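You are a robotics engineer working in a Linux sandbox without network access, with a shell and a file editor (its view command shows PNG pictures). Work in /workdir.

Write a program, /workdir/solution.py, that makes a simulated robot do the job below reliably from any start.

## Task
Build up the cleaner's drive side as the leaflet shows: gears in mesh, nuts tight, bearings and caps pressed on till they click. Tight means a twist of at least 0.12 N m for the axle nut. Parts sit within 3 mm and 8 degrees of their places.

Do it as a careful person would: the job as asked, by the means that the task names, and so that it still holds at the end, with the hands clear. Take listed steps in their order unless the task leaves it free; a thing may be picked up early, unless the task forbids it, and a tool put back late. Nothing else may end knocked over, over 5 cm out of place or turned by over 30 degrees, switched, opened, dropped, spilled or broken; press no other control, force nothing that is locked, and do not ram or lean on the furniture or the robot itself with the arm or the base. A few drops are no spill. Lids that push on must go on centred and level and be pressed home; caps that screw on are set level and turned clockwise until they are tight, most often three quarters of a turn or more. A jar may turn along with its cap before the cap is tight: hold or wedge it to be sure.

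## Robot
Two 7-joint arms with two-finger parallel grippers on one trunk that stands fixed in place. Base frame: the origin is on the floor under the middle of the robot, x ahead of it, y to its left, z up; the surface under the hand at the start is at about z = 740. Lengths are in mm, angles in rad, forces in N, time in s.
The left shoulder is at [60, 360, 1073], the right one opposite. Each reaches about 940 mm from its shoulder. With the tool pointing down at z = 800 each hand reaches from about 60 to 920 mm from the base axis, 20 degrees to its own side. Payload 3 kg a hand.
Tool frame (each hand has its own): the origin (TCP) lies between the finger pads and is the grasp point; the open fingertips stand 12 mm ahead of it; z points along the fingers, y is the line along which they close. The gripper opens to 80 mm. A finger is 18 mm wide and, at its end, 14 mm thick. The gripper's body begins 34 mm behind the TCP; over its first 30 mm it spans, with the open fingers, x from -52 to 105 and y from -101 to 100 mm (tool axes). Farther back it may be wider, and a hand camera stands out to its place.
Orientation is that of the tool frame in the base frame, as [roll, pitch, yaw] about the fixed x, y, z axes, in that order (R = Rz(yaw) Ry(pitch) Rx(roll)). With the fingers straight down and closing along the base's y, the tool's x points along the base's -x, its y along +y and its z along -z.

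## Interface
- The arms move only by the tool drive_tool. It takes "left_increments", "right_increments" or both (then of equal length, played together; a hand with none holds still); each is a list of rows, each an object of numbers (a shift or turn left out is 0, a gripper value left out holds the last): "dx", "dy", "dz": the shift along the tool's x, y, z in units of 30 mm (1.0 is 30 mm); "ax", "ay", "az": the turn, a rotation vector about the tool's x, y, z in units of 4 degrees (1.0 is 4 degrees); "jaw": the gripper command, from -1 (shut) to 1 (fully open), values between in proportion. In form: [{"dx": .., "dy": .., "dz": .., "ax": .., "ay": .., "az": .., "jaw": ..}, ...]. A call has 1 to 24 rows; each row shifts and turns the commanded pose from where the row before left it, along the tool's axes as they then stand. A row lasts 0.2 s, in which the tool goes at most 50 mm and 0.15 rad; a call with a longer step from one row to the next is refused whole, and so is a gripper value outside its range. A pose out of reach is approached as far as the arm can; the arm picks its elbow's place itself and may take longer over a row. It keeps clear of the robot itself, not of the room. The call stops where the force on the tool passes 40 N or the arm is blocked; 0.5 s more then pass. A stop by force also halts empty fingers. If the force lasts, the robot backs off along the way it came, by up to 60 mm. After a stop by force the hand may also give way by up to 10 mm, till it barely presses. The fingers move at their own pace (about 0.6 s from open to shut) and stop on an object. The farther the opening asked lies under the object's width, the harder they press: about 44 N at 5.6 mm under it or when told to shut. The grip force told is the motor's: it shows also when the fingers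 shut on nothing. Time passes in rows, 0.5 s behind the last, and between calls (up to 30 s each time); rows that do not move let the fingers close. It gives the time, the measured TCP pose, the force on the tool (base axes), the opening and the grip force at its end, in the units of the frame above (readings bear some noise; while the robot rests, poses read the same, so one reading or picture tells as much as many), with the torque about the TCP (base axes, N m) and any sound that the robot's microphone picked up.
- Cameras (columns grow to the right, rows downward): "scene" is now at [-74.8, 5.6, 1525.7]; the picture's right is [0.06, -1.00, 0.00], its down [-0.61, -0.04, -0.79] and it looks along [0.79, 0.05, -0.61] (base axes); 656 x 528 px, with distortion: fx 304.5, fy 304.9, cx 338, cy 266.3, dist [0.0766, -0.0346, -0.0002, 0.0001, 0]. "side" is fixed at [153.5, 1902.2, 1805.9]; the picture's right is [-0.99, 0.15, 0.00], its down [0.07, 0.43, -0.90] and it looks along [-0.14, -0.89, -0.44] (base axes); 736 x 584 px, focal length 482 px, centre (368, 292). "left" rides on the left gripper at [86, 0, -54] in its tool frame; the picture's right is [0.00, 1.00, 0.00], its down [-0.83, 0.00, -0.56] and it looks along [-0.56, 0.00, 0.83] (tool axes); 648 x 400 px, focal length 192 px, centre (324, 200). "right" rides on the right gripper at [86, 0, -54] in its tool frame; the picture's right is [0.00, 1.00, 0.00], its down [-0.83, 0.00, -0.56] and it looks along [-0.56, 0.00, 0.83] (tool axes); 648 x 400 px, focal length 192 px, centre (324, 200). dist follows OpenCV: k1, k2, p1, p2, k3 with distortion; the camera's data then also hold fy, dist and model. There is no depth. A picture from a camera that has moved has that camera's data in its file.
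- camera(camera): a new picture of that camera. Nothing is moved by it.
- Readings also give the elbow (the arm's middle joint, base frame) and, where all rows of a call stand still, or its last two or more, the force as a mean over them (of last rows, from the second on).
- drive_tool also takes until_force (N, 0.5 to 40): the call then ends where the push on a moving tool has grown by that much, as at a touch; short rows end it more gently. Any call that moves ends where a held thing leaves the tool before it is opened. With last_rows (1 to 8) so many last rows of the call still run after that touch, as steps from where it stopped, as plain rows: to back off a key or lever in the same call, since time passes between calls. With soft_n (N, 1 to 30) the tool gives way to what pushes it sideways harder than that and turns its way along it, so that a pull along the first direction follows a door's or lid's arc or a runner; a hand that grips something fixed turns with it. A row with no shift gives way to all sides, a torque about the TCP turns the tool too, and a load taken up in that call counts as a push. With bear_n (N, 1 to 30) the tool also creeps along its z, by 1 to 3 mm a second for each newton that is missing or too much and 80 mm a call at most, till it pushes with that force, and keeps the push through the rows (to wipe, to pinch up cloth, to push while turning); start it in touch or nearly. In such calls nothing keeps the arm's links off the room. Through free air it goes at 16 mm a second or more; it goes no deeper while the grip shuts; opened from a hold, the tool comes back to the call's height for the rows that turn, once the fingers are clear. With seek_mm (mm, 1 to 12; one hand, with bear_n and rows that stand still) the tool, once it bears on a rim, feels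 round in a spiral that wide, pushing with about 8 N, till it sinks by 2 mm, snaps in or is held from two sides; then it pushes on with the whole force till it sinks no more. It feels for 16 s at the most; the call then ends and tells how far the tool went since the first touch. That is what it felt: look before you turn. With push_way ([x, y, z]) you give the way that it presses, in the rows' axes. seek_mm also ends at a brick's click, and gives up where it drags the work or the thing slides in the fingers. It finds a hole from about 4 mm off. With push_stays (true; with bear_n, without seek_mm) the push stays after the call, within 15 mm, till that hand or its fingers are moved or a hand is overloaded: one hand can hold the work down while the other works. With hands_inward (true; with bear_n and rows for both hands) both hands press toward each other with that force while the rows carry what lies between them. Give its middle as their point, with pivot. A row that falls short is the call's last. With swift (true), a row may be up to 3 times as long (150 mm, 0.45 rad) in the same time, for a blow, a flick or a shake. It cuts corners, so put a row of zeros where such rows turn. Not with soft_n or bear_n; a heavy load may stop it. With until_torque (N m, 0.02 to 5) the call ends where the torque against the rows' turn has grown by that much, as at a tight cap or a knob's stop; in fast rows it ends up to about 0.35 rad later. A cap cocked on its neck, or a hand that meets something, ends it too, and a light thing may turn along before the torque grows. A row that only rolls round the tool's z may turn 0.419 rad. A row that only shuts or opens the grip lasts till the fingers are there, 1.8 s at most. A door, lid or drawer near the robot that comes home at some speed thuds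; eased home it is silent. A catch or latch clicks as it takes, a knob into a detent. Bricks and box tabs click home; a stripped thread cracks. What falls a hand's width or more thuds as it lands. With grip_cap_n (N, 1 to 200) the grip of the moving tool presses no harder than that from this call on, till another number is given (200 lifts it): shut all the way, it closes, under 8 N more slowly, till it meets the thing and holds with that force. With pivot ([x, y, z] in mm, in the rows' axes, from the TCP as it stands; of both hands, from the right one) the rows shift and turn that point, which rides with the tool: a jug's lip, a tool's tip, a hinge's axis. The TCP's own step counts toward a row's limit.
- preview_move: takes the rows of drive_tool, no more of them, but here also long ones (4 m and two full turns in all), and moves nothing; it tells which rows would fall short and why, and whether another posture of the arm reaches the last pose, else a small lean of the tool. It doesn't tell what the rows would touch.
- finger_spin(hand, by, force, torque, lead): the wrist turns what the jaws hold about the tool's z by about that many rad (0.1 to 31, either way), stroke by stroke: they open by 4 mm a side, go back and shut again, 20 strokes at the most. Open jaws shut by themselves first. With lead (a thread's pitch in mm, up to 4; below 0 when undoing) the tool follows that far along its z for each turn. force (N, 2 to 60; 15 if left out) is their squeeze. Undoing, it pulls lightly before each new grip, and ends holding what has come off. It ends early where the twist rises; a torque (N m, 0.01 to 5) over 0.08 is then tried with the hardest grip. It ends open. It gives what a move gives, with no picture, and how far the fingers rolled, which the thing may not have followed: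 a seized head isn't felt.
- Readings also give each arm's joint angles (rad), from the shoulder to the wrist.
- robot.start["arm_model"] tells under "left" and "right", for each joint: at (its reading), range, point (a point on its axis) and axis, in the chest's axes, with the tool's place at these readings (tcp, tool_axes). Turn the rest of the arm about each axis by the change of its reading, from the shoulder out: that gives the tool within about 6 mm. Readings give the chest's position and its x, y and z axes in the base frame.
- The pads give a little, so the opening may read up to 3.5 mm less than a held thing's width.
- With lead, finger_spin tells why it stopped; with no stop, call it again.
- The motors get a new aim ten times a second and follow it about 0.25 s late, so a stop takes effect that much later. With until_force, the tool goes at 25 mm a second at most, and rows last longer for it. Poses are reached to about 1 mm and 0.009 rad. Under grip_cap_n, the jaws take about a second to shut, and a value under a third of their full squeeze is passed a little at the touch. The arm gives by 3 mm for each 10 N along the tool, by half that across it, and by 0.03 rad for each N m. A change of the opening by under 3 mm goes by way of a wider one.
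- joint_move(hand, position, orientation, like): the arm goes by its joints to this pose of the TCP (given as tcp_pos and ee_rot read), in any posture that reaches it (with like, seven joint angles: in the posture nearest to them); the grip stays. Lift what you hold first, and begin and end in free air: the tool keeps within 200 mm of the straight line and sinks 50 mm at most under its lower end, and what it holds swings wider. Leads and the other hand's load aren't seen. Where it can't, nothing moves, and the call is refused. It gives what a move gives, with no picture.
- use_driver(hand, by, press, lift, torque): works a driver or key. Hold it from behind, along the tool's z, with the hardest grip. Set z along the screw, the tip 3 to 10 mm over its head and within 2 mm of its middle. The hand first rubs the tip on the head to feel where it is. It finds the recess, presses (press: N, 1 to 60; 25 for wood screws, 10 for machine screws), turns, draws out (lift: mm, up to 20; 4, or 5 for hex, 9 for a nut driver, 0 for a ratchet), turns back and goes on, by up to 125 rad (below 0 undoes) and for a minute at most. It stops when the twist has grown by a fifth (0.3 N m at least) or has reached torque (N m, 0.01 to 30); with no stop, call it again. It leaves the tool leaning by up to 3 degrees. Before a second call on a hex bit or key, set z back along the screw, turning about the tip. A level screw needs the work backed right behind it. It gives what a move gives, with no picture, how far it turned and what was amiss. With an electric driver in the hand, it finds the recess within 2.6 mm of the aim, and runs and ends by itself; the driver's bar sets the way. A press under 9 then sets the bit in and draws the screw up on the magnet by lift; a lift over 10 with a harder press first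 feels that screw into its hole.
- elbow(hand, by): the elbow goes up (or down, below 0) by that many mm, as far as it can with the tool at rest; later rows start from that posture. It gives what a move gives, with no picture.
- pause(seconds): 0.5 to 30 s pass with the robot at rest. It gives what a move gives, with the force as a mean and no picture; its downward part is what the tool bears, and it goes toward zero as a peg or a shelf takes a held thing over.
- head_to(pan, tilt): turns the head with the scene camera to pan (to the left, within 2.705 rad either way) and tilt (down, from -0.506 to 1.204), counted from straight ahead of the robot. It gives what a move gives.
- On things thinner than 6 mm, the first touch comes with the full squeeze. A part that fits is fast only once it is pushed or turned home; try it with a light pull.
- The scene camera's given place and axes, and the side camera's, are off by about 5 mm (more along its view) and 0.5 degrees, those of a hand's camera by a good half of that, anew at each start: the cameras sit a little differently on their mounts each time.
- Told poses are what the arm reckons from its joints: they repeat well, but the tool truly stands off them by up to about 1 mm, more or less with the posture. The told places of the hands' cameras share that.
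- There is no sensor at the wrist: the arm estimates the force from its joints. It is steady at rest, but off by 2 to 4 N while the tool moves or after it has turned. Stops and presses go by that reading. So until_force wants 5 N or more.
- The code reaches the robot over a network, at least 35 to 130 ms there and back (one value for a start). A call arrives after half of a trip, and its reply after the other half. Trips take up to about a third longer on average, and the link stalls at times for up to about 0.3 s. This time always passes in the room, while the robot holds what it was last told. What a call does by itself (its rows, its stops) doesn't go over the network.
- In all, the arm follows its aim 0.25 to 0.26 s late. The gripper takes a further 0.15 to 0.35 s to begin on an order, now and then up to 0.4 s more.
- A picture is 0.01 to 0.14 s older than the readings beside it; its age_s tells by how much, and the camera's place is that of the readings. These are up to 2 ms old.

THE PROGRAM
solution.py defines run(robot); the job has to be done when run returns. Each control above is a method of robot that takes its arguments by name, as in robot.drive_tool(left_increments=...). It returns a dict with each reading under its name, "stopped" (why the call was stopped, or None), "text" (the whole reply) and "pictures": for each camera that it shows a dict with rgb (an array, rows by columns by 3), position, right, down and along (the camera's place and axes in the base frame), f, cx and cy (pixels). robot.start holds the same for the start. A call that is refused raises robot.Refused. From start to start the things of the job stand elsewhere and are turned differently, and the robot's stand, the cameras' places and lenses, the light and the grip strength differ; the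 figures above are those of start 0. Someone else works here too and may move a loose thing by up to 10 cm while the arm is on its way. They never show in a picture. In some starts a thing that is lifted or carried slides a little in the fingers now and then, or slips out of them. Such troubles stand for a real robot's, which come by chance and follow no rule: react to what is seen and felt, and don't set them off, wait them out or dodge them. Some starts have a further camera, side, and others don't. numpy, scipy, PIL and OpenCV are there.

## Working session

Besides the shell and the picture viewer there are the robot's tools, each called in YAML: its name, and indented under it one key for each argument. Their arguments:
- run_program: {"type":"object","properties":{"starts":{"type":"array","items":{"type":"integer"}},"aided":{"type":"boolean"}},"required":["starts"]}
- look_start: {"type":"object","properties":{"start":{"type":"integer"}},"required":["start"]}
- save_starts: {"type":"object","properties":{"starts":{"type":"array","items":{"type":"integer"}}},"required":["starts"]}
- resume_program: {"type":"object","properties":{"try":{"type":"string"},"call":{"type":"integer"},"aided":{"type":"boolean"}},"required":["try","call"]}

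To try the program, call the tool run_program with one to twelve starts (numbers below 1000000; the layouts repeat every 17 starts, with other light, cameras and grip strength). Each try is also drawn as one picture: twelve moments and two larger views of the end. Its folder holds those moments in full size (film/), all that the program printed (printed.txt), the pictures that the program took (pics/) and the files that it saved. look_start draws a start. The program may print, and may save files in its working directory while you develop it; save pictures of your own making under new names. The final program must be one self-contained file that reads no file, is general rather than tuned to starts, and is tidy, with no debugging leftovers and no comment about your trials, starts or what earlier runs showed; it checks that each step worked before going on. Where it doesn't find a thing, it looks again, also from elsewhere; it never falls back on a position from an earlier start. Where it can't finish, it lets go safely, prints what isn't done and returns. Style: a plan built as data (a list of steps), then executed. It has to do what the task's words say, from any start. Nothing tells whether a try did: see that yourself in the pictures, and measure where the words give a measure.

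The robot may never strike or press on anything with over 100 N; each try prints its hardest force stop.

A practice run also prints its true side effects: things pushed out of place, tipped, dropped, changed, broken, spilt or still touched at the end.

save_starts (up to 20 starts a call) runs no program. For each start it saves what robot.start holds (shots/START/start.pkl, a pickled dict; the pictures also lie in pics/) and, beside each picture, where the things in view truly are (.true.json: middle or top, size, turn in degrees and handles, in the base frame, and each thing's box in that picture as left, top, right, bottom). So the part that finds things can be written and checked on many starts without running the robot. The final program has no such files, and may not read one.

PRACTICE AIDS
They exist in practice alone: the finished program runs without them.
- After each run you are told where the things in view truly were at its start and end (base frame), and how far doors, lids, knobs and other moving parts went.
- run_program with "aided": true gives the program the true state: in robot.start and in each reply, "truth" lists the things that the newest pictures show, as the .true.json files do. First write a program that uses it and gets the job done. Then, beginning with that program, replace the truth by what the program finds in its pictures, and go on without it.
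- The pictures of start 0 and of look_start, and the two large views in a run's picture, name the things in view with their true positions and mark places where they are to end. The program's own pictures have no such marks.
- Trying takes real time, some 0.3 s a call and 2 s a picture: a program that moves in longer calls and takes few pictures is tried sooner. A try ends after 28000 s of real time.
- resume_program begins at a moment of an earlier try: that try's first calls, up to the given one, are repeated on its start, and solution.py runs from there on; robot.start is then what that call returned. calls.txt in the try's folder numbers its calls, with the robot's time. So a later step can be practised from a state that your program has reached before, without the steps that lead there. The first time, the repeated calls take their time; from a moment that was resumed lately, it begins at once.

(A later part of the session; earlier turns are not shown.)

run_program:
  starts: [300,301,302,303,304,305]
  aided: true

```text
start 300: the program ran to its end; ended at 1426 s after 629 calls; force stops 1, the hardest at 40 N; side effects: drive cover on the floor; picture: runs/023_start300/film.png
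truly, at the start (base frame, mm): cleaner side frame middle [735.0, -28.0, 776.0], turned 174.0 degrees; white pinion middle [931.0, 216.0, 746.0], turned 54.0 degrees; large idler gear middle [661.0, -190.0, 746.0], turned -73.0 degrees; small idler gear middle [811.0, 259.0, 746.0], turned 122.0 degrees; axle spacer middle [816.0, 327.0, 744.0], turned 44.0 degrees; drive wheel middle [646.0, 513.0, 761.0], turned -4.0 degrees; bumper roller middle [639.0, 299.0, 749.0], turned 32.0 degrees; axle spacer middle [814.0, -161.0, 744.0], turned 98.0 degrees; drive wheel middle [818.0, -238.0, 761.0], turned 180.0 degrees; bumper roller middle [644.0, -273.0, 749.0], turned -51.0 degrees; gear cover middle [676.0, 155.0, 751.0], turned 107.0 degrees; sealed bearing middle [734.0, 264.0, 744.0], turned -145.0 degrees; axle nut middle [811.0, 119.0, 747.0], turned 107.0 degrees; sealed bearing middle [726.0, -221.0, 744.0], turned -108.0 degrees; axle nut middle [558.0, -325.0, 747.0], turned -7.0 degrees; push cap middle [709.0, -334.0, 746.0], turned 51.0 degrees
truly, at the end (base frame, mm): cleaner side frame middle [671.0, -30.0, 776.0], turned 138.0 degrees; white pinion middle [931.0, 216.0, 746.0], turned 54.0 degrees; large idler gear middle [591.0, 171.0, 746.0], turned -57.0 degrees; small idler gear middle [671.0, 130.0, 746.0], turned 159.0 degrees; axle spacer middle [816.0, 327.0, 744.0], turned 44.0 degrees; drive wheel middle [646.0, 513.0, 761.0], turned -4.0 degrees; bumper roller middle [639.0, 299.0, 749.0], turned 32.0 degrees; axle spacer middle [750.0, -309.0, 744.0], turned 79.0 degrees; drive wheel middle [591.0, -128.0, 761.0], turned 2.0 degrees; bumper roller middle [848.0, -65.0, 749.0], turned 65.0 degrees; gear cover middle [254.0, 255.0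, 11.0], turned 43.0 degrees; sealed bearing middle [734.0, 264.0, 744.0], turned -145.0 degrees; axle nut middle [811.0, 119.0, 747.0], turned 107.0 degrees; sealed bearing middle [726.0, -221.0, 744.0], turned -108.0 degrees; axle nut middle [558.0, -325.0, 747.0], turned -7.0 degrees; push cap middle [671.0, -170.0, 746.0], turned -150.0 degrees
bare roller:ok:55 wheel:ok:79 wheel:ok:96 cover:LOST:290 large gear:ok:121 small gear:ok:228 cap:ok:103 cap:ok:220

start 301: the program ran to its end; ended at 1318 s after 581 calls; force stops 0; side effects: none; picture: runs/023_start301/film.png
truly, at the start (base frame, mm): cleaner side frame middle [823.0, -41.0, 776.0], turned 82.0 degrees; white pinion middle [830.0, 202.0, 746.0], turned -43.0 degrees; large idler gear middle [641.0, -234.0, 746.0], turned -84.0 degrees; small idler gear middle [593.0, 68.0, 746.0], turned 0.0 degrees; axle spacer middle [706.0, 58.0, 744.0], turned 180.0 degrees; drive wheel middle [775.0, 309.0, 761.0], turned 14.0 degrees; bumper roller middle [625.0, 221.0, 749.0], turned 18.0 degrees; axle spacer middle [668.0, -403.0, 744.0], turned -23.0 degrees; drive wheel middle [823.0, -322.0, 761.0], turned -112.0 degrees; bumper roller middle [632.0, -337.0, 749.0], turned 122.0 degrees; gear cover middle [619.0, -34.0, 751.0], turned -64.0 degrees; sealed bearing middle [834.0, 408.0, 744.0], turned 60.0 degrees; axle nut middle [667.0, 291.0, 747.0], turned -27.0 degrees; sealed bearing middle [561.0, -411.0, 744.0], turned 41.0 degrees; axle nut middle [730.0, -386.0, 747.0], turned 73.0 degrees; push cap middle [632.0, -457.0, 746.0], turned -13.0 degrees
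truly, at the end (base frame, mm): cleaner side frame middle [732.0, -121.0, 776.0], turned 83.0 degrees; white pinion middle [830.0, 202.0, 746.0], turned -43.0 degrees; large idler gear middle [599.0, -261.0, 746.0], turned -84.0 degrees; small idler gear middle [593.0, 68.0, 746.0], turned 0.0 degrees; axle spacer middle [589.0, -169.0, 744.0], turned -40.0 degrees; drive wheel middle [775.0, 309.0, 761.0], turned 14.0 degrees; bumper roller middle [625.0, 221.0, 749.0], turned 18.0 degrees; axle spacer middle [668.0, -403.0, 744.0], turned -23.0 degrees; drive wheel middle [823.0, -322.0, 761.0], turned -112.0 degrees; bumper roller middle [632.0, -337.0, 749.0], turned 122.0 degrees; gear cover middle [813.0, 17.0, 759.0], turned -156.0 degrees; sealed bearing middle [619.0, -119.0, 744.0], turned -62.0 degrees; axle nut middle [684.0, 305.0, 753.0], turned 114.0 degrees; sealed bearing middle [561.0, -411.0, 744.0], turned 41.0 degrees; axle nut middle [777.0, 118.0, 753.0], turned -109.0 degrees; push cap middle [736.0, 226.0, 746.0], turned -150.0 degrees
bare nut:LOST:671 bearing:ok:123 cover:LOST:70 cap:ok:62 spacer:ok:132

start 302: the program ran to its end; ended at 1329 s after 594 calls; force stops 0; side effects: drive cap on the floor; picture: runs/023_start302/film.png
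truly, at the start (base frame, mm): cleaner side frame middle [770.0, 15.0, 776.0], turned -90.0 degrees; white pinion middle [879.0, -81.0, 746.0], turned -67.0 degrees; large idler gear middle [609.0, -65.0, 746.0], turned -113.0 degrees; small idler gear middle [645.0, 212.0, 746.0], turned -131.0 degrees; axle spacer middle [581.0, 56.0, 744.0], turned -45.0 degrees; drive wheel middle [955.0, 360.0, 761.0], turned -97.0 degrees; bumper roller middle [604.0, 133.0, 749.0], turned 45.0 degrees; axle spacer middle [615.0, -169.0, 744.0], turned -102.0 degrees; drive wheel middle [793.0, -417.0, 761.0], turned -156.0 degrees; bumper roller middle [726.0, -240.0, 749.0], turned 109.0 degrees; gear cover middle [786.0, 375.0, 751.0], turned -121.0 degrees; sealed bearing middle [755.0, 273.0, 744.0], turned 113.0 degrees; axle nut middle [627.0, 27.0, 747.0], turned 103.0 degrees; sealed bearing middle [602.0, -233.0, 744.0], turned 43.0 degrees; axle nut middle [784.0, -264.0, 747.0], turned -111.0 degrees; push cap middle [670.0, -150.0, 746.0], turned -162.0 degrees
truly, at the end (base frame, mm): cleaner side frame middle [719.0, 55.0, 776.0], turned -91.0 degrees; white pinion middle [879.0, -81.0, 746.0], turned -66.0 degrees; large idler gear middle [609.0, -65.0, 746.0], turned -113.0 degrees; small idler gear middle [792.0, -159.0, 746.0], turned -30.0 degrees; axle spacer middle [581.0, 56.0, 744.0], turned -45.0 degrees; drive wheel middle [955.0, 360.0, 761.0], turned -97.0 degrees; bumper roller middle [686.0, 78.0, 767.0], turned -102.0 degrees; axle spacer middle [615.0, -169.0, 744.0], turned -102.0 degrees; drive wheel middle [590.0, 140.0, 761.0], turned -122.0 degrees; bumper roller middle [726.0, -240.0, 749.0], turned 109.0 degrees; gear cover middle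 [786.0, 375.0, 751.0], turned -121.0 degrees; sealed bearing middle [755.0, 273.0, 744.0], turned 113.0 degrees; axle nut middle [627.0, 27.0, 747.0], turned 103.0 degrees; sealed bearing middle [722.0, -169.0, 744.0], turned 34.0 degrees; axle nut middle [727.0, 255.0, 753.0], turned 59.0 degrees; push cap middle [670.0, -150.0, 746.0], turned -162.0 degrees
truly, parts that move: white spares box lid flap turns from 90 (shut) to 0 (open) degrees: 0 at the start, 0 to 0 on the way, 0 at the end
bare roller:LOST:63 cap:LOST:251 wheel:ok:108 small gear:ok:110 nut:LOST:321 bearing:ok:92 cap:ok:157

start 303: the program ran to its end; ended at 1395 s after 607 calls; force stops 0; side effects: none; picture: runs/023_start303/film.png
truly, at the start (base frame, mm): cleaner side frame middle [764.0, -41.0, 776.0], turned -90.0 degrees; white pinion middle [863.0, -30.0, 746.0], turned 162.0 degrees; large idler gear middle [640.0, 25.0, 746.0], turned -112.0 degrees; small idler gear middle [610.0, 266.0, 746.0], turned 165.0 degrees; axle spacer middle [700.0, 315.0, 744.0], turned -59.0 degrees; drive wheel middle [794.0, 212.0, 761.0], turned 168.0 degrees; bumper roller middle [692.0, 216.0, 749.0], turned 98.0 degrees; axle spacer middle [716.0, -417.0, 744.0], turned 117.0 degrees; drive wheel middle [760.0, -312.0, 761.0], turned 95.0 degrees; bumper roller middle [633.0, -429.0, 749.0], turned -89.0 degrees; gear cover middle [606.0, -218.0, 751.0], turned 93.0 degrees; sealed bearing middle [893.0, 127.0, 744.0], turned -147.0 degrees; axle nut middle [629.0, 150.0, 747.0], turned -70.0 degrees; sealed bearing middle [886.0, -217.0, 744.0], turned 161.0 degrees; axle nut middle [883.0, -152.0, 747.0], turned -151.0 degrees; push cap middle [684.0, -284.0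, 746.0], turned 105.0 degrees
truly, at the end (base frame, mm): cleaner side frame middle [723.0, -62.0, 776.0], turned -90.0 degrees; white pinion middle [863.0, -30.0, 746.0], turned 162.0 degrees; large idler gear middle [601.0, 31.0, 746.0], turned -111.0 degrees; small idler gear middle [641.0, -292.0, 746.0], turned 59.0 degrees; axle spacer middle [700.0, 315.0, 744.0], turned -59.0 degrees; drive wheel middle [794.0, 212.0, 761.0], turned 168.0 degrees; bumper roller middle [692.0, 216.0, 749.0], turned 98.0 degrees; axle spacer middle [716.0, -417.0, 744.0], turned 117.0 degrees; drive wheel middle [760.0, -312.0, 761.0], turned 95.0 degrees; bumper roller middle [570.0, 109.0, 749.0], turned -147.0 degrees; gear cover middle [794.0, -40.0, 762.0], turned 36.0 degrees; sealed bearing middle [893.0, 127.0, 744.0], turned -147.0 degrees; axle nut middle [629.0, 150.0, 747.0], turned -70.0 degrees; sealed bearing middle [886.0, -217.0, 744.0], turned 161.0 degrees; axle nut middle [883.0, -152.0, 747.0], turned -151.0 degrees; push cap middle [587.0, -79.0, 746.0], turned -111.0 degrees
bare cap:ok:164 cap:ok:378 cover:LOST:204 cap:ok:203 small gear:ok:82 roller:ok:124

start 304: the program ran to its end; ended at 1444 s after 725 calls; force stops 0; side effects: none; picture: runs/023_start304/film.png
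truly, at the start (base frame, mm): cleaner side frame middle [795.0, -82.0, 776.0], turned -90.0 degrees; white pinion middle [545.0, -65.0, 746.0], turned 33.0 degrees; large idler gear middle [635.0, -206.0, 746.0], turned -112.0 degrees; small idler gear middle [557.0, -172.0, 746.0], turned -172.0 degrees; axle spacer middle [680.0, 176.0, 744.0], turned -32.0 degrees; drive wheel middle [944.0, 253.0, 761.0], turned 66.0 degrees; bumper roller middle [783.0, 262.0, 749.0], turned 33.0 degrees; axle spacer middle [901.0, -121.0, 744.0], turned 132.0 degrees; drive wheel middle [872.0, -370.0, 761.0], turned -61.0 degrees; bumper roller middle [691.0, -348.0, 749.0], turned 100.0 degrees; gear cover middle [642.0, -68.0, 751.0], turned -103.0 degrees; sealed bearing middle [786.0, 420.0, 744.0], turned -37.0 degrees; axle nut middle [740.0, 187.0, 747.0], turned -4.0 degrees; sealed bearing middle [595.0, -479.0, 744.0], turned 66.0 degrees; axle nut middle [713.0, -469.0, 747.0], turned 41.0 degrees; push cap middle [540.0, -405.0, 746.0], turned 71.0 degrees
truly, at the end (base frame, mm): 
bare pinion:ok:96 cap:LOST:66 roller:ok:162 large gear:ok:96 cap:LOST:88 spacer:LOST:43 nut:LOST:34 nut:ok:172 small gear:ok:148 bearing:ok:92 cover:LOST:223

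start 305: the program ran to its end; ended at 1514 s after 718 calls; force stops 0; side effects: none; picture: runs/023_start305/film.png
truly, at the start (base frame, mm): cleaner side frame middle [770.0, 65.0, 776.0], turned -90.0 degrees; white pinion middle [599.0, 149.0, 746.0], turned -1.0 degrees; large idler gear middle [639.0, -255.0, 746.0], turned 83.0 degrees; small idler gear middle [606.0, 350.0, 746.0], turned 68.0 degrees; axle spacer middle [710.0, 297.0, 744.0], turned -134.0 degrees; drive wheel middle [824.0, 356.0, 761.0], turned -90.0 degrees; bumper roller middle [725.0, 348.0, 749.0], turned 65.0 degrees; axle spacer middle [632.0, -51.0, 744.0], turned -25.0 degrees; drive wheel middle [791.0, -210.0, 761.0], turned -145.0 degrees; bumper roller middle [572.0, -140.0, 749.0], turned -126.0 degrees; gear cover middle [902.0, 155.0, 751.0], turned 157.0 degrees; sealed bearing middle [885.0, 465.0, 744.0], turned -162.0 degrees; axle nut middle [706.0, 434.0, 747.0], turned 118.0 degrees; sealed bearing middle [865.0, -78.0, 744.0], turned 63.0 degrees; axle nut middle [627.0, -347.0, 747.0], turned 81.0 degrees; push cap middle [830.0, -308.0, 746.0], turned -60.0 degrees
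truly, at the end (base frame, mm): cleaner side frame middle [730.0, 76.0, 776.0], turned -89.0 degrees; white pinion middle [730.0, 72.0, 765.0], turned -29.0 degrees; large idler gear middle [730.0, 112.0, 765.0], turned -8.0 degrees; small idler gear middle [731.0, 36.0, 765.0], turned -56.0 degrees; drive wheel middle [729.0, 167.0, 780.0], turned -74.0 degrees; bumper roller middle [620.0, 99.0, 749.0], turned -73.0 degrees; drive wheel middle [731.0, -14.0, 780.0], turned -134.0 degrees; bumper roller middle [739.0, -209.0, 749.0], turned 72.0 degrees; gear cover middle [902.0, 155.0, 751.0], turned 157.0 degrees; sealed bearing middle [885.0, 465.0, 744.0], turned -162.0 degrees; axle nut middle [648.0, 21.0, 747.0], turned -83.0 degrees; sealed bearing middle [865.0, -78.0, 744.0], turned 63.0 degrees; axle nut middle [782.0, -158.0, 747.0], turned 156.0 degrees; push cap middle [822.0, -34.0, 746.0], turned 107.0 degrees; push cap middle [928.0, 322.0, 746.0], turned 86.0 degrees; push cap middle [805.0, -350.0, 746.0], turned -57.0 degrees
built nut:ok:332 cap:ok:98 roller:ok:115 nut:ok:104 roller:LOST:101 cap:LOST:61 cap:ok:210
```

```bash
cd /workdir
cat > dev/rlog.sh <<'E'
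#!/bin/bash
grep -E "^DROP|^INSPECT|^RESULT|trying again|pick fallen|^  blobs" /workdir/runs/$1_start$2/log.txt | sed -E 's/array//g; s/np.float64//g; s/ +/ /g; s/\.0\b//g; s/([0-9]\.[0-9]{2})[0-9]+/\1/g; s/: trying again//; s/pics to/p/; s/INSPECT/I/' | grep -v "was dropped" | grep -v "${4:-blobs}" | cut -c1-${3:-150}
E
chmod +x dev/rlog.sh; for s in 300 301 302; do echo "--- $s"; dev/rlog.sh 023 $s; done
```

```text
--- 300
DROP roller [826. -73.] 91 -0.8
I roller p 29 [845. -65. 757.] -> (([846.2, -65.6, 748.8]), 0) truth [([848, -65, 749], 0)]
RESULT roller:ok:55
DROP wheel [641. -97.] 110 0
I wheel p 38 [ 627. -138. 762.] -> (([ 630.1, -135.2, 761. ]), 1) truth [([631, -134, 761], 0)]
 pick fallen 189.37 [ 629.88 -135. 788.51 1.48 0. ] 0
I wheel p 42 [ 590. -130. 761.] -> (([ 588.1, -129.9, 760.9]), 0) truth [([590, -129, 761], 0)]
RESULT wheel:ok:79
DROP wheel [771. -32.] 118 0
I wheel p 51 [776. -18. 772.] -> (([780.7, -19.1, 769. ]), 17) truth [([782, -18, 769], 16)]
 pick fallen 234.25 [784.3 -14.7 796.47 0.84 0.26] 0.52
I wheel p 55 [ 590. -130. 761.] -> (([ 590. , -128.5, 760.8]), 0) truth [([591, -128, 761], 0)]
RESULT wheel:ok:96
DROP cover [531. -1.] 68 0
I cover p 64 [577. 45. 766.] -> None truth []
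I cover p 68 [696. -63. 798.] -> None truth []
I cover p 80 [578. 53. 744.] -> None truth []
I cover p 84 [ 762. -120. 744.] -> None truth []
RESULT cover:LOST:290
DROP large gear [586. 121.] 83 -0.3
I large gear p 101 [587. 127. 744.] -> (([585.4, 126.5, 752.9]), 13) truth [([586, 127, 752], 14)]
 pick fallen 81.01 [585.19 126.54 757.93 1.29 0. ] 0.26
I large gear p 105 [590. 170. 746.] -> (([590.7, 170.8, 746.6]), 0) truth [([591, 171, 746], 0)]
RESULT large gear:ok:121
the small gear slipped from the fingers
I small gear p 114 [662. 41. 757.] -> (([659.8, 40.8, 760.6]), 7) truth [([660, 41, 760], 8)]
 pick fallen 240.56 [663.75 41.45 768.56 0.11 0. ] 0
I small gear p 118 [ 650. -220. 746.] -> (([ 647.8, -221. , 746.6]), 0) truth [([649, -220, 746], 0)]
DROP small gear [572. 93.] 71 -0.3
I small gear p 127 [577. 98. 757.] -> (([577.9, 97.6, 757.7]), 1) truth [([578, 98, 757], 0)]
 pick fallen 212.51 [576.08 94.05 765.7 -2.09 0. ] 0
I small gear p 131 [670. 130. 746.] -> (([670.4, 130. , 746.7]), 0) truth [([671, 130, 746], 0)]
RESULT small gear:ok:228
DROP cap [734. -63.] 99 -0.8
I cap p 140 [747. -56. 759.] -> (([745.6, -55.8, 757.7]), 1) truth [([747, -55, 757], 0)]
 pick fallen 222.21 [747.9 -52.55 765.95 0.92 0. ] 0
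I cap p 144 [ 670. -170. 746.] -> (([ 670. , -170.5, 747. ]), 0) truth [([671, -170, 746], 0)]
RESULT cap:ok:103
DROP cap [635. -72.] 98 -0.8
I cap p 153 [633. -89. 753.] -> (([631. , -91.3, 747.2]), 176) truth []
 pick fallen 1258.94 [630.89 -91.14 754.98 0.8 0. ] -0.83
I cap p 157 [ 600. -220. 746.] -> (([ 609.5, -215.3, 746.7]), 179) truth [([611, -215, 746], 180)]
 pick fallen 853.94 [ 605.05 -218.59 755.98 0.67 0.52] -0.83
I cap p 161 [ 600. -230. 746.] -> (([ 601.8, -228.9, 748.9]), 89) truth [([603, -228, 748], 90)]
 pick fallen 332.52 [ 602.11 -228.98 756.89 3.44 0. ] -0.83
I cap p 165 [ 600. -240. 746.] -> (([ 595.7, -238.4, 746.9]), 0) truth []
RESULT cap:ok:220
--- 301
the nut slipped from the fingers
I nut p 30 [676. 266. 744.] -> (([673.5, 268. , 752.1]), 180) truth [([673, 268, 747], 0)]
 pick fallen 738.46 [671.33 266.78 755.9 0.43 0.52] -0.83
I nut p 34 [670. 270. 747.] -> (([677.7, 268.9, 753.8]), 90) truth [([677, 269, 753], 90)]
 pick fallen 108.26 [674.74 268.39 758.12 0.07 0.52] -0.83
I nut p 38 [681. 300. 747.] -> (([678.9, 300.1, 752.3]), 180) truth [([678, 300, 747], 0)]
 pick fallen 736.74 [676.86 301.55 756.12 -0.73 0.52] -0.83
I nut p 42 [680. 300. 747.] -> (([686.8, 305.3, 753.6]), 90) truth [([686, 305, 753], 90)]
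 pick fallen 107.07 [683.98 304.11 757.91 0.31 0.52] -0.83
I nut p 46 [680. 300. 747.] -> (([678.6, 300.4, 752.1]), 180) truth [([678, 300, 747], 0)]
 pick fallen 738.16 [676.44 299.11 755.95 0.44 0.52] -0.83
I nut p 50 [680. 299. 747.] -> (([685. , 305. , 753.7]), 90) truth [([684, 305, 753], 90)]
DROP nut [746. 63.] 77 -0.8
I nut p 67 [810. 85. 744.] -> (([813.3, 85.6, 752.1]), 179) truth [([813, 86, 747], 0)]
 pick fallen 772.07 [811.5 87.3 755.97 -0.84 0.52] -0.83
I nut p 71 [770. 110. 747.] -> (([779.1, 103.8, 753.8]), 91) truth [([779, 104, 753], 90)]
 pick fallen 117.47 [776.19 104.59 758.14 -0.33 0.52] -0.83
I nut p 75 [760. 120. 747.] -> (([759.8, 121.3, 752.2]), 179) truth [([759, 121, 747], 0)]
 pick fallen 741.33 [758.11 123.14 756.01 -0.91 0.52] -0.83
I nut p 79 [761. 120. 747.] -> (([769. , 116.9, 753.7]), 90) truth [([769, 117, 753], 90)]
 pick fallen 108.37 [766.28 118.26 758.05 -0.57 0.52] -0.83
I nut p 83 [770. 120. 747.] -> (([769.9, 120.3, 752.3]), 179) truth [([769, 120, 747], 0)]
 pick fallen 743.52 [767.52 120.91 756.1 -0.35 0.52] -0.83
I nut p 87 [769. 119. 747.] -> (([777.2, 118. , 753.9]), 90) truth [([777, 118, 753], 90)]
RESULT nut:LOST:671
DROP bearing [701. -35.] 94 0
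I bearing p 104 [699. -34. 765.] -> (([702.4, -34.3, 757.1]), 10) truth [([702, -34, 757], 11)]
 pick fallen 292.10 [704.23 -34.57 765.84 3.07 -0.26] -0.52
I bearing p 108 [ 620. -120. 744.] -> (([ 620. , -119.3, 744.2]), 1) truth [([619, -119, 744], 0)]
RESULT bearing:ok:123
DROP cover [807. 16.] 76 -0.3
I cover p 117 [810. 19. 744.] -> (([812.8, 16.5, 759.3]), 17) truth [([813, 17, 759], 18)]
 pick fallen inf inf inf
there is no room to take the fallen cover
RESULT cover:LOST:70
DROP cap [ 803. -167.] 80 0
I cap p 126 [ 807. -166. 747.] -> (([ 805.8, -166.7, 746.5]), 1) truth [([805, -167, 746], 0)]
RESULT cap:ok:62
DROP spacer [ 659. -131.] 73 -0.3
I spacer p 135 [ 663. -139. 744.] -> (([ 661.9, -134.4, 744.4]), 1) truth [([661, -134, 744], 0)]
 pick fallen 324.90 [ 657.91 -134.01 755.12 -3.17 0. ] 0
I spacer p 139 [ 591. -170. 744.] -> (([ 590.4, -169.5, 744.4]), 1) truth [([589, -169, 744], 0)]
RESULT spacer:ok:132
--- 302
DROP roller [708. 69.] 84 0
I roller p 29 [684. 78. 767.] -> (([685.3, 74.5, 768. ]), 90) truth [([686, 74, 767], 90)]
 pick fallen inf [683.3 75.51 771.39 -3.54 -0.84] -0.83
there is no room to take the fallen roller
RESULT roller:LOST:63
DROP cap [675. 51.] 87 -0.8
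I cap p 38 [505. -5. 744.] -> None truth []
I cap p 42 [ 733. -119. 744.] -> None truth []
I cap p 54 [650. 291. 747.] -> None truth []
I cap p 58 [698. 501. 747.] -> None truth []
RESULT cap:LOST:251
DROP wheel [713. 137.] 133 -0.3
I wheel p 75 [718. 141. 781.] -> (([720.4, 145.8, 771.8]), 0) truth [([721, 146, 772], 0)]
 pick fallen 188 [720.46 145.89 799.34 -1.67 0. ] 0
I wheel p 79 [589. 140. 761.] -> (([589.4, 140.3, 760.6]), 0) truth [([590, 140, 761], 0)]
RESULT wheel:ok:108
DROP small gear [797. -8.] 97 -0.3
I small gear p 88 [798. -3. 744.] -> (([797.9, -1.6, 746.3]), 1) truth [([799, -3, 746], 0)]
 pick fallen 184.15 [799.87 -0.41 755.01 2.99 -0.26] -0.26
I small gear p 92 [ 790. -160. 746.] -> (([ 791.4, -157.3, 746.2]), 0) truth [([792, -159, 746], 0)]
RESULT small gear:ok:110
DROP nut [795. 45.] 73 -0.8
I nut p 101 [850. 61. 744.] -> (([854.1, 60.4, 749.4]), 179) truth [([854, 60, 747], 180)]
 pick fallen 882.78 [852.22 61.34 757.56 -3.65 -0.7 ] 0.52
I nut p 105 [810. 240. 747.] -> (([812.7, 237. , 753.6]), 91) truth [([813, 237, 753], 90)]
 pick fallen 350.18 [813.09 236.67 758.61 -3.48 0. ] -0.83
I nut p 109 [810. 240. 747.] -> (([805.5, 242.4, 752. ]), 179) truth [([806, 243, 747], 0)]
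 pick fallen 743.56 [803.29 243.53 755.85 -0.43 0.52] -0.83
I nut p 113 [810. 240. 747.] -> (([818. , 236.1, 753.6]), 90) truth [([818, 236, 753], 90)]
 pick fallen 109.00 [815.35 237.44 757.89 -0.43 0.52] -0.83
I nut p 117 [711. 320. 747.] -> (([709.3, 320.3, 752.1]), 180) truth [([710, 320, 747], 0)]
 pick fallen 738.69 [707.31 321.79 755.98 -0.61 0.52] -0.83
I nut p 121 [710. 320. 747.] -> (([718.2, 320.9, 753.8]), 90) truth [([719, 321, 753], 90)]
RESULT nut:LOST:321
DROP bearing [ 735. -124.] 85 0
I bearing p 138 [ 736. -123. 759.] -> (([ 733.3, -122.8, 755. ]), 1) truth [([734, -125, 755], 0)]
 pick fallen 268.35 [ 733.78 -121.42 765.99 2.78 0. ] 0
I bearing p 142 [ 721. -170. 744.] -> (([ 722.1, -167.4, 744.1]), 2) truth [([722, -169, 744], 0)]
RESULT bearing:ok:92
DROP cap [771. -80.] 97 -0.8
I cap p 151 [ 877. -109. 750.] -> (([ 876.5, -110.4, 746.5]), 180) truth [([877, -112, 746], 180)]
 pick fallen 1302.82 [ 870.2 -118.86 756.36 0.79 0.52] -0.83
I cap p 155 [ 790. -260. 746.] -> (([ 790.7, -256.2, 748. ]), 90) truth [([791, -258, 748], 88)]
 pick fallen 290.15 [ 790.44 -254.72 752.99 3.51 0. ] -0.83
I cap p 159 [ 810. -270. 746.] -> (([ 800. , -271.1, 746.3]), 1) truth [([800, -273, 746], 0)]
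RESULT cap:ok:157
```

```bash
cd /workdir && for s in 303 304 305; do echo "--- $s"; dev/rlog.sh 023 $s 150 'blobs\|pick fallen [0-9]' | sed -E 's/[][()]//g; s/\. ,/,/g'; done
```

```text
--- 303
DROP cap 690. -72. 78 -0.8
I cap p 29 715. -86. 762. -> 713.5, -85.9, 762.5, 138 truth 
I cap p 33 620. -89. 746. -> 623.3, -86.4, 747.9, 93 truth 
I cap p 37 621. -80. 746. -> 613.3, -79, 746.6, 2 truth 
RESULT cap:ok:164
DROP cap  652. -141. 78 -0.8
I cap p 46  644. -173. 750. ->  642.9, -172.5, 748.2, 93 truth 
I cap p 50  620. -141. 746. ->  628, -140.6, 748.1, 95 truth 
I cap p 54  621. -140. 746. ->  631.8, -135.7, 748, 95 truth 
I cap p 58  620. -140. 746. ->  629.2, -142.5, 748, 95 truth 
I cap p 62  620. -141. 746. ->  631.7, -140.2, 748.7, 88 truth 
I cap p 66  621. -140. 746. ->  630.7, -136.6, 748.1, 97 truth 
RESULT cap:ok:378
the cover slipped from the fingers
I cover p 83 630. -93. 744. -> 638.1, -92.7, 761.1, 11 truth 638, -95, 761, 10
I cover p 87  600. -240. 751. ->  599.8, -240.4, 751.2, 0 truth 600, -242, 751, 0
DROP cover 769. -49. 85 0
I cover p 96 805. -46. 744. -> 793.4, -37.6, 762.8, 16 truth 794, -40, 762, 16
 pick fallen inf 795.12 -37.31 781.2 -0.81 0.26 0.52
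there is no room to take the fallen cover
RESULT cover:LOST:204
DROP cap 696. -89. 78 -0.8
I cap p 113 694. -91. 762. -> 693.2, -91.1, 758.5, 174 truth 694, -93, 757, 180
I cap p 117 589. -89. 746. -> 597.3, -88.6, 746.5, 179 truth 597, -90, 746, 180
I cap p 121 591. -90. 746. -> 594.2, -86.2, 748.4, 86 truth 594, -88, 748, 88
I cap p 125 591. -80. 746. -> 587.3, -76.9, 746.8, 1 truth 587, -79, 746, 0
RESULT cap:ok:203
DROP small gear  708. -174. 102 -0.3
I small gear p 134  642. -290. 744. ->  641, -289.7, 746.5, 0 truth 641, -292, 746, 0
RESULT small gear:ok:82
DROP roller 720. 25. 108 -0.8
I roller p 143 725. 23. 820. -> 728.2, 24.1, 815.6, 45 truth 728, 24, 815, 44
I roller p 147 570. 110. 749. -> 569.4, 109.1, 749, 0 truth 570, 109, 749, 0
RESULT roller:ok:124
--- 304
DROP pinion 658. 45. 83 0
I pinion p 29 663. 47. 747. -> 661.4, 45.9, 746.2, 2 truth 661, 46, 746, 0
I pinion p 33 650. 110. 746. -> 649.4, 110, 746.3, 1 truth 649, 110, 746, 0
RESULT pinion:ok:96
DROP cap 735. -60. 75 0
I cap p 42 742. -62. 762. -> 743.8, -62.7, 759.6, 96 truth 
 pick fallen inf 743.47 -62.6 764.57 0.53 0.  -0.83
there is no room to take the fallen cap
RESULT cap:LOST:66
the roller did not come between the fingers
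I roller p 51 828. 306. 754. -> 829.7, 306.1, 748.7, 1 truth 830, 306, 749, 0
DROP roller  738. -150. 105 -0.8
I roller p 60 759. -89. 764. -> 760.8, -90.4, 767.2, 90 truth 759, -90, 767, 90
I roller p 64 620. -90. 749. -> 622.1, -91.8, 748.8, 0 truth 621, -91, 749, 0
RESULT roller:ok:162
DROP large gear  736. -201. 98 0
I large gear p 73  769. -233. 755. ->  767.1, -231.2, 758.6, 5 truth 766, -231, 758, 174
I large gear p 77  771. -330. 746. ->  772.3, -330.2, 746.4, 1 truth 771, -330, 746, 180
RESULT large gear:ok:96
DROP cap  749. -121. 79 -0.8
I cap p 86  780. -105. 762. -> 745.2, -66.3, 759.4, 87 truth 778, -106, 759, 88
the right hand was held up on its way
the right hand was held up on its way
the right hand was held up on its way
the right hand was held up on its way
the right hand was held up on its way
the right hand was held up on its way
the right hand was held up on its way
RESULT cap:LOST:88
DROP spacer 718. 31. 62 0
a move was refused it found no way there; nothing moved
a move was refused it found no way there; nothing moved
a move was refused it found no way there; nothing moved
a move was refused it found no way there; nothing moved
a move was refused it found no way there; nothing moved
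a move was refused it found no way there; nothing moved
a move was refused it found no way there; nothing moved
RESULT spacer:LOST:43
DROP nut  703. -157. 77 -0.8
a move was refused it found no way there; nothing moved
a move was refused it found no way there; nothing moved
a move was refused it found no way there; nothing moved
a move was refused it found no way there; nothing moved
a move was refused it found no way there; nothing moved
a move was refused it found no way there; nothing moved
a move was refused it found no way there; nothing moved
RESULT nut:LOST:34
DROP nut  719. -168. 104 -0.8
I nut p 97  657. -107. 744. ->  652.1, -104.2, 749.2, 180 truth 651, -104, 747, 180
I nut p 101 581. -40. 747. -> 586.8, -43, 754, 87 truth 586, -42, 753, 90
I nut p 105 580. -40. 747. -> 580.8, -42, 747.6, 0 truth 579, -41, 747, 0
RESULT nut:ok:172
DROP small gear  666. -266. 90 -0.3
I small gear p 114  658. -269. 762. ->  656, -268.2, 763, 89 truth 655, -267, 762, 90
the right hand was held up on its way
the right hand was held up on its way
RESULT small gear:ok:148
DROP bearing  722. -253. 65 0
I bearing p 131  690. -285. 744. ->  692.2, -287.8, 744.1, 1 truth 691, -287, 744, 180
I bearing p 135  621. -340. 744. ->  620.7, -340.7, 743.9, 1 truth 
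RESULT bearing:ok:92
DROP cover 752. 51. 106 -0.3
I cover p 144 755. 22. 776. -> None truth 
I cover p 148  733. -119. 765. -> None truth 
I cover p 160  740. -217. 744. -> None truth 
I cover p 164 740. 42. 744. -> None truth 
RESULT cover:LOST:223
--- 305
DROP nut  758. -106. 56 -0.8
I nut p 52 780. -96. 753. -> 779.1, -93.5, 753.8, 94 truth 777, -94, 753, 90
I nut p 56  780. -150. 747. ->  781.8, -147.5, 752.2, 180 truth 780, -148, 747, 0
I nut p 60  760. -160. 747. ->  768.9, -157.8, 753.8, 91 truth 767, -158, 753, 90
I nut p 64  770. -160. 747. ->  772.8, -159.1, 752.2, 179 truth 772, -160, 747, 0
I nut p 68  770. -160. 747. ->  778.6, -154.3, 753.7, 90 truth 777, -155, 753, 90
I nut p 72  780. -160. 747. ->  783.3, -157.2, 752.1, 180 truth 782, -158, 747, 0
RESULT nut:ok:332
DROP cap 762. -78. 76 0
I cap p 89 760. -71. 762. -> 758.6, -69, 757, 2 truth 758, -70, 757, 0
I cap p 93  720. -150. 746. ->  721.3, -149.4, 746.8, 1 truth 720, -150, 746, 0
RESULT cap:ok:98
DROP roller 722. 101. 81 -0.8
I roller p 102 747. 96. 774. -> 741.3, 92.9, 780.1, 1 truth 741, 92, 780, 0
I roller p 106 621. 100. 749. -> 620, 99.7, 748.8, 1 truth 620, 99, 749, 0
RESULT roller:ok:115
DROP nut 801. 104. 81 0
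I nut p 115 823. 96. 744. -> 824.1, 102.6, 752.7, 180 truth 824, 102, 747, 0
I nut p 119 620. 20. 747. -> 648.6, 21.2, 748.2, 1 truth 648, 21, 747, 0
RESULT nut:ok:104
the roller is not where it was
DROP roller  782. -102. 89 0
I roller p 129  783. -101. 757. ->  783.8, -101.2, 749, 0 truth 783, -102, 749, 0
I roller p 133  740. -210. 749. ->  740.8, -208.5, 748.9, 1 truth 739, -209, 749, 0
RESULT roller:LOST:101
DROP cap 784. -25. 85 -0.8
I cap p 142 824. -33. 750. -> 823.1, -33.6, 746.4, 178 truth 822, -34, 746, 180
 pick fallen inf 820.73 -30.6 749.49 -3.87 -0.84 0.52
there is no room to take the fallen cap
RESULT cap:LOST:61
DROP cap  728. -116. 81 -0.8
I cap p 151  759. -145. 750. ->  759.4, -143.9, 746.6, 179 truth 
I cap p 155  720. -150. 746. ->  741.8, -145.6, 746.4, 179 truth 
I cap p 159  720. -150. 746. ->  724.9, -149.5, 748.6, 90 truth 
I cap p 163  720. -150. 746. ->  719.2, -149.8, 746.8, 1 truth 
RESULT cap:ok:210
```

```bash
cd /workdir && f=runs/023_start304/log.txt; n=$(grep -n "held up" $f | head -1 | cut -d: -f1); sed -n "$((n-14)),$((n+8))p" $f | grep -v "^   end\|^  pic" | sed -E 's/ +/ /g; s/([0-9]\.[0-9])[0-9]+/\1/g' | cut -c1-330; echo ...; n=$(grep -n "refused" $f | head -1 | cut -d: -f1); sed -n "$((n-8)),$((n+3))p" $f | sed -E 's/ +/ /g; s/([0-9]\.[0-9])[0-9]+/\1/g' | cut -c1-300; echo ...;  n=$(grep -n "held up" $f | tail -2 | head -1| cut -d: -f1); sed -n "$((n-7)),$((n+7))p" $f | sed -E 's/ +/ /g; s/([0-9]\.[0-9])[0-9]+/\1/g' | cut -c1-300
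```

```text
INSPECT cap pics to 86 [ 780. -105. 762.] -> (array([745.2, -66.3, 759.4]), 87) truth [([778.0, -106.0, 759.0], 88)]
 r 683.6 [740.9 -71.2 62.9] [50.8 15. ] q [ 0.4 0.9 -0. 1.6 0.3 0.5 -0.7] f [-1.8, 4.6, -6.0] w 28.1 
 r 684.6 [741.2 -72.2 48.3] [50.8 15. ] q [ 0.4 0.9 -0. 1.6 0.3 0.5 -0.7] f [-3.5, 3.9, -6.2] w 28.1 
 r 686.1 [740.5 -71.1 29.4] [50.8 15. ] q [ 0.4 0.9 0. 1.5 0.3 0.5 -0.7] f [0.4, 0.9, 1.1] w 28.1 {'until_force': 10} 
 r 687.3 [741. -71. 29.8] [50.8 15. ] q [ 0.4 0.9 0. 1.5 0.3 0.5 -0.7] f [3.5, 1.0, 0.2] w 14.8 
 gripped [-8.9 -1.3 13.3] 14.8
 r 693.4 [634.3 -34.4 39. ] [200.6 -44. ] q [ 1.1 1. -0.8 2. -0.5 -0.6 -2.1] f [2.9, -3.5, 4.5] w 14.8 
 r 694.2 [632.8 -34. 38.8] [210.8 -48. ] q [ 1. 1. -0.6 2.1 -0.3 -0.6 -2.3] f [3.6, -3.5, 4.3] w 14.8 right hand out of reach, approached as far as the arm can: row 1 (row 1: joint 6 at its end (1 is at the shoulder); short by 4.0 mm and 0.0 rad)
 r 695.0 [632.4 -33.7 38.3] [210.8 -48. ] q [ 0.9 0.9 -0.4 2.1 -0.2 -0.6 -2.6] f [4.1, -2.8, 3.0] w 14.8 right hand out of reach, approached as far as the arm can: row 1 (row 1: joint 6 at its end (1 is at the shoulder); short by 4.0 mm and 0.0 rad)
the right hand was held up on its way: trying again
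 r 696.8 [631.9 -33.9 100.8] [203.4 -45. ] q [ 0.9 0.7 -0.5 2.2 -0.2 -0.5 -2.6] f [4.9, -3.8, 3.6] w 14.8 
 r 698.5 [628.1 -31.1 83.6] [203.4 -48. ] q [ 0.8 0.8 -0.3 2.2 0. -0.6 -2.9] f [4.8, -3.2, 4.8] w 14.8 right hand out of reach, approached as far as the arm can: row 4 (row 4: joint 6 at its end (1 is at the shoulder); short by 14.0 mm and 0.0 rad)
 r 699.3 [628.1 -31.1 79.3] [203.4 -48. ] q [ 0.8 0.8 -0.3 2.2 0. -0.6 -2.9] f [5.2, -3.7, 5.2] w 14.8 right hand out of reach, approached as far as the arm can: row 1 (row 1: joint 6 at its end (1 is at the shoulder); short by 14.0 mm and 0.0 rad)
the right hand was held up on its way: trying again
 r 700.5 [627.5 -30.9 100.6] [203.1 -47.3] q [ 0.8 0.7 -0.3 2.2 0. -0.5 -2.9] f [4.9, -3.6, 4.4] w 14.8 
 r 702.1 [627.2 -30.9 88.3] [203.1 -48. ] q [ 0.8 0.7 -0.3 2.2 0.1 -0.6 -2.9] f [4.6, -4.2, 4.9] w 14.8 right hand out of reach, approached as far as the arm can: row 4 (row 4: joint 6 at its end (1 is at the shoulder); short by 21.0 mm and 0.0 rad)
 r 702.8 [627.4 -30.9 84.2] [203.1 -48. ] q [ 0.8 0.8 -0.3 2.2 0.1 -0.6 -2.9] f [4.5, -4.2, 4.8] w 14.8 right hand out of reach, approached as far as the arm can: row 1 (row 1: joint 6 at its end (1 is at the shoulder); short by 15.0 mm and 0.0 rad)
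the right hand was held up on its way: trying again
...
 l 743.1 [717.2 30.7 62.4] [-206.5 0. ] q [ 0. 1. 0.6 1.3 -0.6 1. -2.8] f [-2.5, 2.1, -0.7] w 16.9 
 l 744.1 [717.2 30.7 62.4] [-206.5 0. ] q [ 0. 1. 0.6 1.3 -0.6 1. -2.8] f [-2.9, 2.4, 0.0] w 31.0 
DROP spacer [718. 31.] 62 0
the spacer was dropped: trying again
 l 745.2 [717.2 30.7 62.4] [-206.5 0. ] q [ 0. 1. 0.6 1.3 -0.6 1. -2.8] f [-2.9, 2.3, 0.1] w 38.0 
 l 746.6 [717.5 31.5 99.7] [-206.5 0. ] q [ 0. 1. 0.6 1.3 -0.6 1. -2.9] f [-1.9, 1.1, 0.3] w 38.0 
 r 747.5 [ 479.7 -429.8 280.6] [0. 0.] q [ 1.6 1. -1.9 2.5 0.9 1.3 -0.9] f [0.2, 4.2, -1.5] w 14.8 
 r 748.5 [ 479.7 -429.7 280.6] [0. 0.] q [ 1.6 1. -1.9 2.5 0.9 1.3 -0.9] f [0.0, 4.3, -1.6] w 14.8 
a move was refused (it found no way there; nothing moved): trying again
 r 749.5 [ 480.2 -430.3 280.7] [0. 0.1] q [ 1.6 0.9 -1.9 2.5 0.9 1.3 -0.9] f [-0.3, 4.0, -1.9] w 14.8 
 r 750.4 [ 479.6 -430. 280.5] [0. 0.1] q [ 1.6 0.9 -1.9 2.5 0.9 1.3 -0.9] f [-0.3, 4.1, -2.0] w 14.8 
a move was refused (it found no way there; nothing moved): trying again
...
 r 1027.3 [ 653.8 -268.2 66.6] [ 7.7 30. ] q [ 0.3 0.6 0. 1.9 2. -0.1 -1.9] f [-2.0, 6.4, -7.3] w 56.0 
 r 1029.8 [ 653.1 -267.9 27.3] [ 7.7 30. ] q [ 0.4 0.7 -0.2 1.9 2.2 -0. -2. ] f [-0.3, -0.3, 0.1] w 56.0 {'until_force': 10} 
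 r 1031.5 [ 653.1 -267.9 27.2] [ 7.7 30. ] q [ 0.4 0.7 -0.2 1.9 2.2 -0. -2. ] f [-0.3, -0.2, 0.0] w 43.1 
 gripped [-5.5 -0.7 8.0] 43.1
 r 1037.4 [ 647.8 -278. 32.7] [154.4 -41.5] q [ 1.1 1. -0.9 2.3 -0.4 -0.3 -1.6] f [3.5, -5.5, 8.8] w 43.1 
 r 1038.4 [ 647.5 -279.3 33.3] [167.7 -48. ] q [ 1.1 1.1 -0.9 2.3 -0.2 -0.6 -1.9] f [2.4, -5.9, 8.1] w 43.1 right hand out of reach, approached as far as the arm can: row 2 (row 2: joint 6 at its end (1 is at the shoulder); short by 0.0 mm and 0.0 rad)
 r 1039.1 [ 647.3 -279.4 32.4] [167.7 -48. ] q [ 1. 1.1 -0.8 2.3 -0.1 -0.6 -2.1] f [2.4, -6.4, 8.2] w 43.1 right hand out of reach, approached as far as the arm can: row 1 (row 1: joint 6 at its end (1 is at the shoulder); short by 6.0 mm and 0.0 rad)
the right hand was held up on its way: trying again
 r 1040.9 [ 647.7 -279.9 95.1] [165.3 -47. ] q [ 1.1 0.9 -0.9 2.4 -0.2 -0.5 -2.1] f [3.9, -4.9, 6.6] w 43.1 
 r 1042.0 [ 648. -279. 169.9] [165.3 -47. ] q [ 1.2 0.7 -1.1 2.4 -0.2 -0.4 -2.2] f [3.5, -6.2, 7.6] w 43.1 
 r 1042.8 [ 648.1 -278.9 169.9] [165.3 -47. ] q [ 1.2 0.7 -1.1 2.4 -0.2 -0.4 -2.2] f [3.6, -6.0, 7.6] w 43.1 {'hand': 'right', 'position': [648.0, -279.0, 909.7], 'orientation': [3.1, -0.8, -0.2], 'like': [0.1, 0.3, 0.0, 2.0, 0.0, 0.9, -2.7]} 
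 r 1045.6 [ 647.8 -280.1 37. ] [165. -48.] q [ 1.1 1.1 -0.8 2.3 -0.1 -0.6 -2.1] f [2.6, -6.0, 8.8] w 43.1 right hand out of reach, approached as far as the arm can: row 9 (row 9: joint 6 at its end (1 is at the shoulder); short by 10.0 mm and 0.0 rad)
 r 1046.3 [ 648.2 -278.8 32.7] [165. -48.] q [ 1.1 1.1 -0.8 2.3 -0. -0.6 -2.1] f [3.0, -6.0, 7.8] w 43.1 right hand out of reach, approached as far as the arm can: row 1 (row 1: joint 6 at its end (1 is at the shoulder); short by 6.0 mm and 0.0 rad)
the right hand was held up on its way: trying again
 r 1048.1 [ 647.4 -279.7 94.4] [164.9 -48. ] q [ 1.1 0.9 -0.9 2.4 -0.1 -0.5 -2.1] f [3.0, -5.6, 7.8] w 43.1 
```

```bash
cd /workdir && f=runs/023_start303/log.txt; awk '/^DROP cap \[ 652/{p=1} /RESULT cap:ok:378/{p=0} p' $f | grep -E "fallen|gripped|until_force|   end" | sed -E 's/ +/ /g; s/([0-9]\.[0-9]{2})[0-9]+/\1/g; s/ q \[[^]]*\]//' | cut -c1-150 | head -42
```

```text
 fallen cap [ 643.1 -172.26 9.39] [0.87 0.5 0. ] fill 0.79 [(67, 0.64, [642.9, -172.5, 748.2], [0.91, 0.41, -0.05]), (36, 0.39, [642.2, -172.9, 749.1]
 end 0 -0.64 [-0.15 -0.13 -0.37 -0.42]
 end 12 0.59 [-1.14 -1.12 -1.06 -0.88]
 end 0 0.07 [-0.59 -0.62 -0.64 -0.65]
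 end 12 -0.15 [-0.93 -0.92 -0.87 -0.78]
 end 0 0.65 [-1.52 -1.53 -1.2 -1.06]
 end 12 -0.7 [-0.61 -0.6 -0.67 -0.67]
 end 0 -0.08 [-0.25 -0.25 -0.37 -0.38]
 end 12 -0.0 [-0.59 -0.6 -0.58 -0.56]
 pick fallen 671.63 [ 646.49 -170.06 753.23 0.43 0. ] 0.52
 l 487.2 [ 646.8 -170.7 14.65] [24.4 0. ] f [-1.8, 0.0, 1.3] w 28.5 {'until_force': 10} 
 gripped [10.29 0.01 5.91] 15.0
 l 494.0 [ 626.1 -141.5 18.15] [-15.6 30. ] f [0.3, -0.5, -0.7] w 15.0 {'until_force': 7} 
 fallen cap [ 628.55 -140.59 9.39] [1. 0. 0.] fill 0.75 [(63, 0.53, [628.0, -140.6, 748.1], [0.99, -0.12, -0.09]), (29, 0.4, [628.1, -139.1, 748.1], [
 end 0 0.4 [-1.05 -1.05 -0.64 -0.53]
 end 12 -0.47 [-0.52 -0.51 -0.58 -0.57]
 end 0 0.66 [-1.12 -1.16 -0.87 -0.72]
 end 12 -0.71 [-0.63 -0.63 -0.72 -0.69]
 end 0 -0.23 [-0.69 -0.72 -0.75 -0.69]
 end 12 0.14 [-1.24 -1.24 -1.23 -1.17]
 end 0 -0.51 [-0.19 -0.19 -0.31 -0.33]
 end 12 0.43 [-1.13 -1.14 -1.08 -0.91]
 pick fallen 454.70 [ 628.29 -139.97 753.04 -0.12 0. ] 0.52
 l 539.2 [ 628.8 -140.2 13.25] [-6.7 0. ] f [-1.0, 0.3, -0.1] w 28.0 {'until_force': 10} 
 gripped [ 6.65 -0.66 4.49] 15.0
 l 545.4 [ 624.2 -139.6 15.15] [-6.7 30. ] f [-0.9, 0.4, 2.5] w 15.0 {'until_force': 7} 
 fallen cap [ 632.05 -135.64 9.36] [-1. 0. 0.] fill 0.79 [(61, 0.61, [631.8, -135.7, 748.0], [-0.99, 0.13, 0.08]), (41, 0.49, [632.4, -135.5, 745.9], 
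 end 0 -0.5 [-0.44 -0.44 -0.53 -0.52]
 end 12 0.43 [-1.15 -1.1 -0.58 -0.5 ]
 end 0 -0.7 [-0.58 -0.59 -0.7 -0.69]
 end 12 0.66 [-1.11 -1.21 -0.76 -0.64]
 end 0 0.13 [-1.27 -1.26 -1.19 -1.12]
 end 12 -0.22 [-0.67 -0.69 -0.65 -0.61]
 end 0 0.43 [-1.13 -1.11 -1.06 -0.97]
 end 12 -0.5 [-0.15 -0.14 -0.29 -0.3 ]
 pick fallen 452.56 [ 631.77 -137.45 752.95 -0.13 0. ] 0.52
 r 586.3 [ 632. -137.5 13.65] [-7.5 0. ] f [-0.7, 0.1, 0.6] w 29.0 {'until_force': 10} 
 gripped [6.46 1.68 5.11] 15.0
 r 592.5 [ 623. -141.9 15.65] [-7.5 30. ] f [0.9, -1.9, 0.9] w 15.0 {'until_force': 7} 
 fallen cap [ 629.86 -142.78 9.39] [1. 0. 0.] fill 0.75 [(61, 0.56, [629.2, -142.5, 748.0], [0.99, -0.12, -0.09]), (37, 0.38, [629.7, -142.8, 746.6], 
 end 0 0.4 [-1.1 -1.1 -0.69 -0.58]
 end 12 -0.47 [-0.55 -0.55 -0.62 -0.6 ]
```

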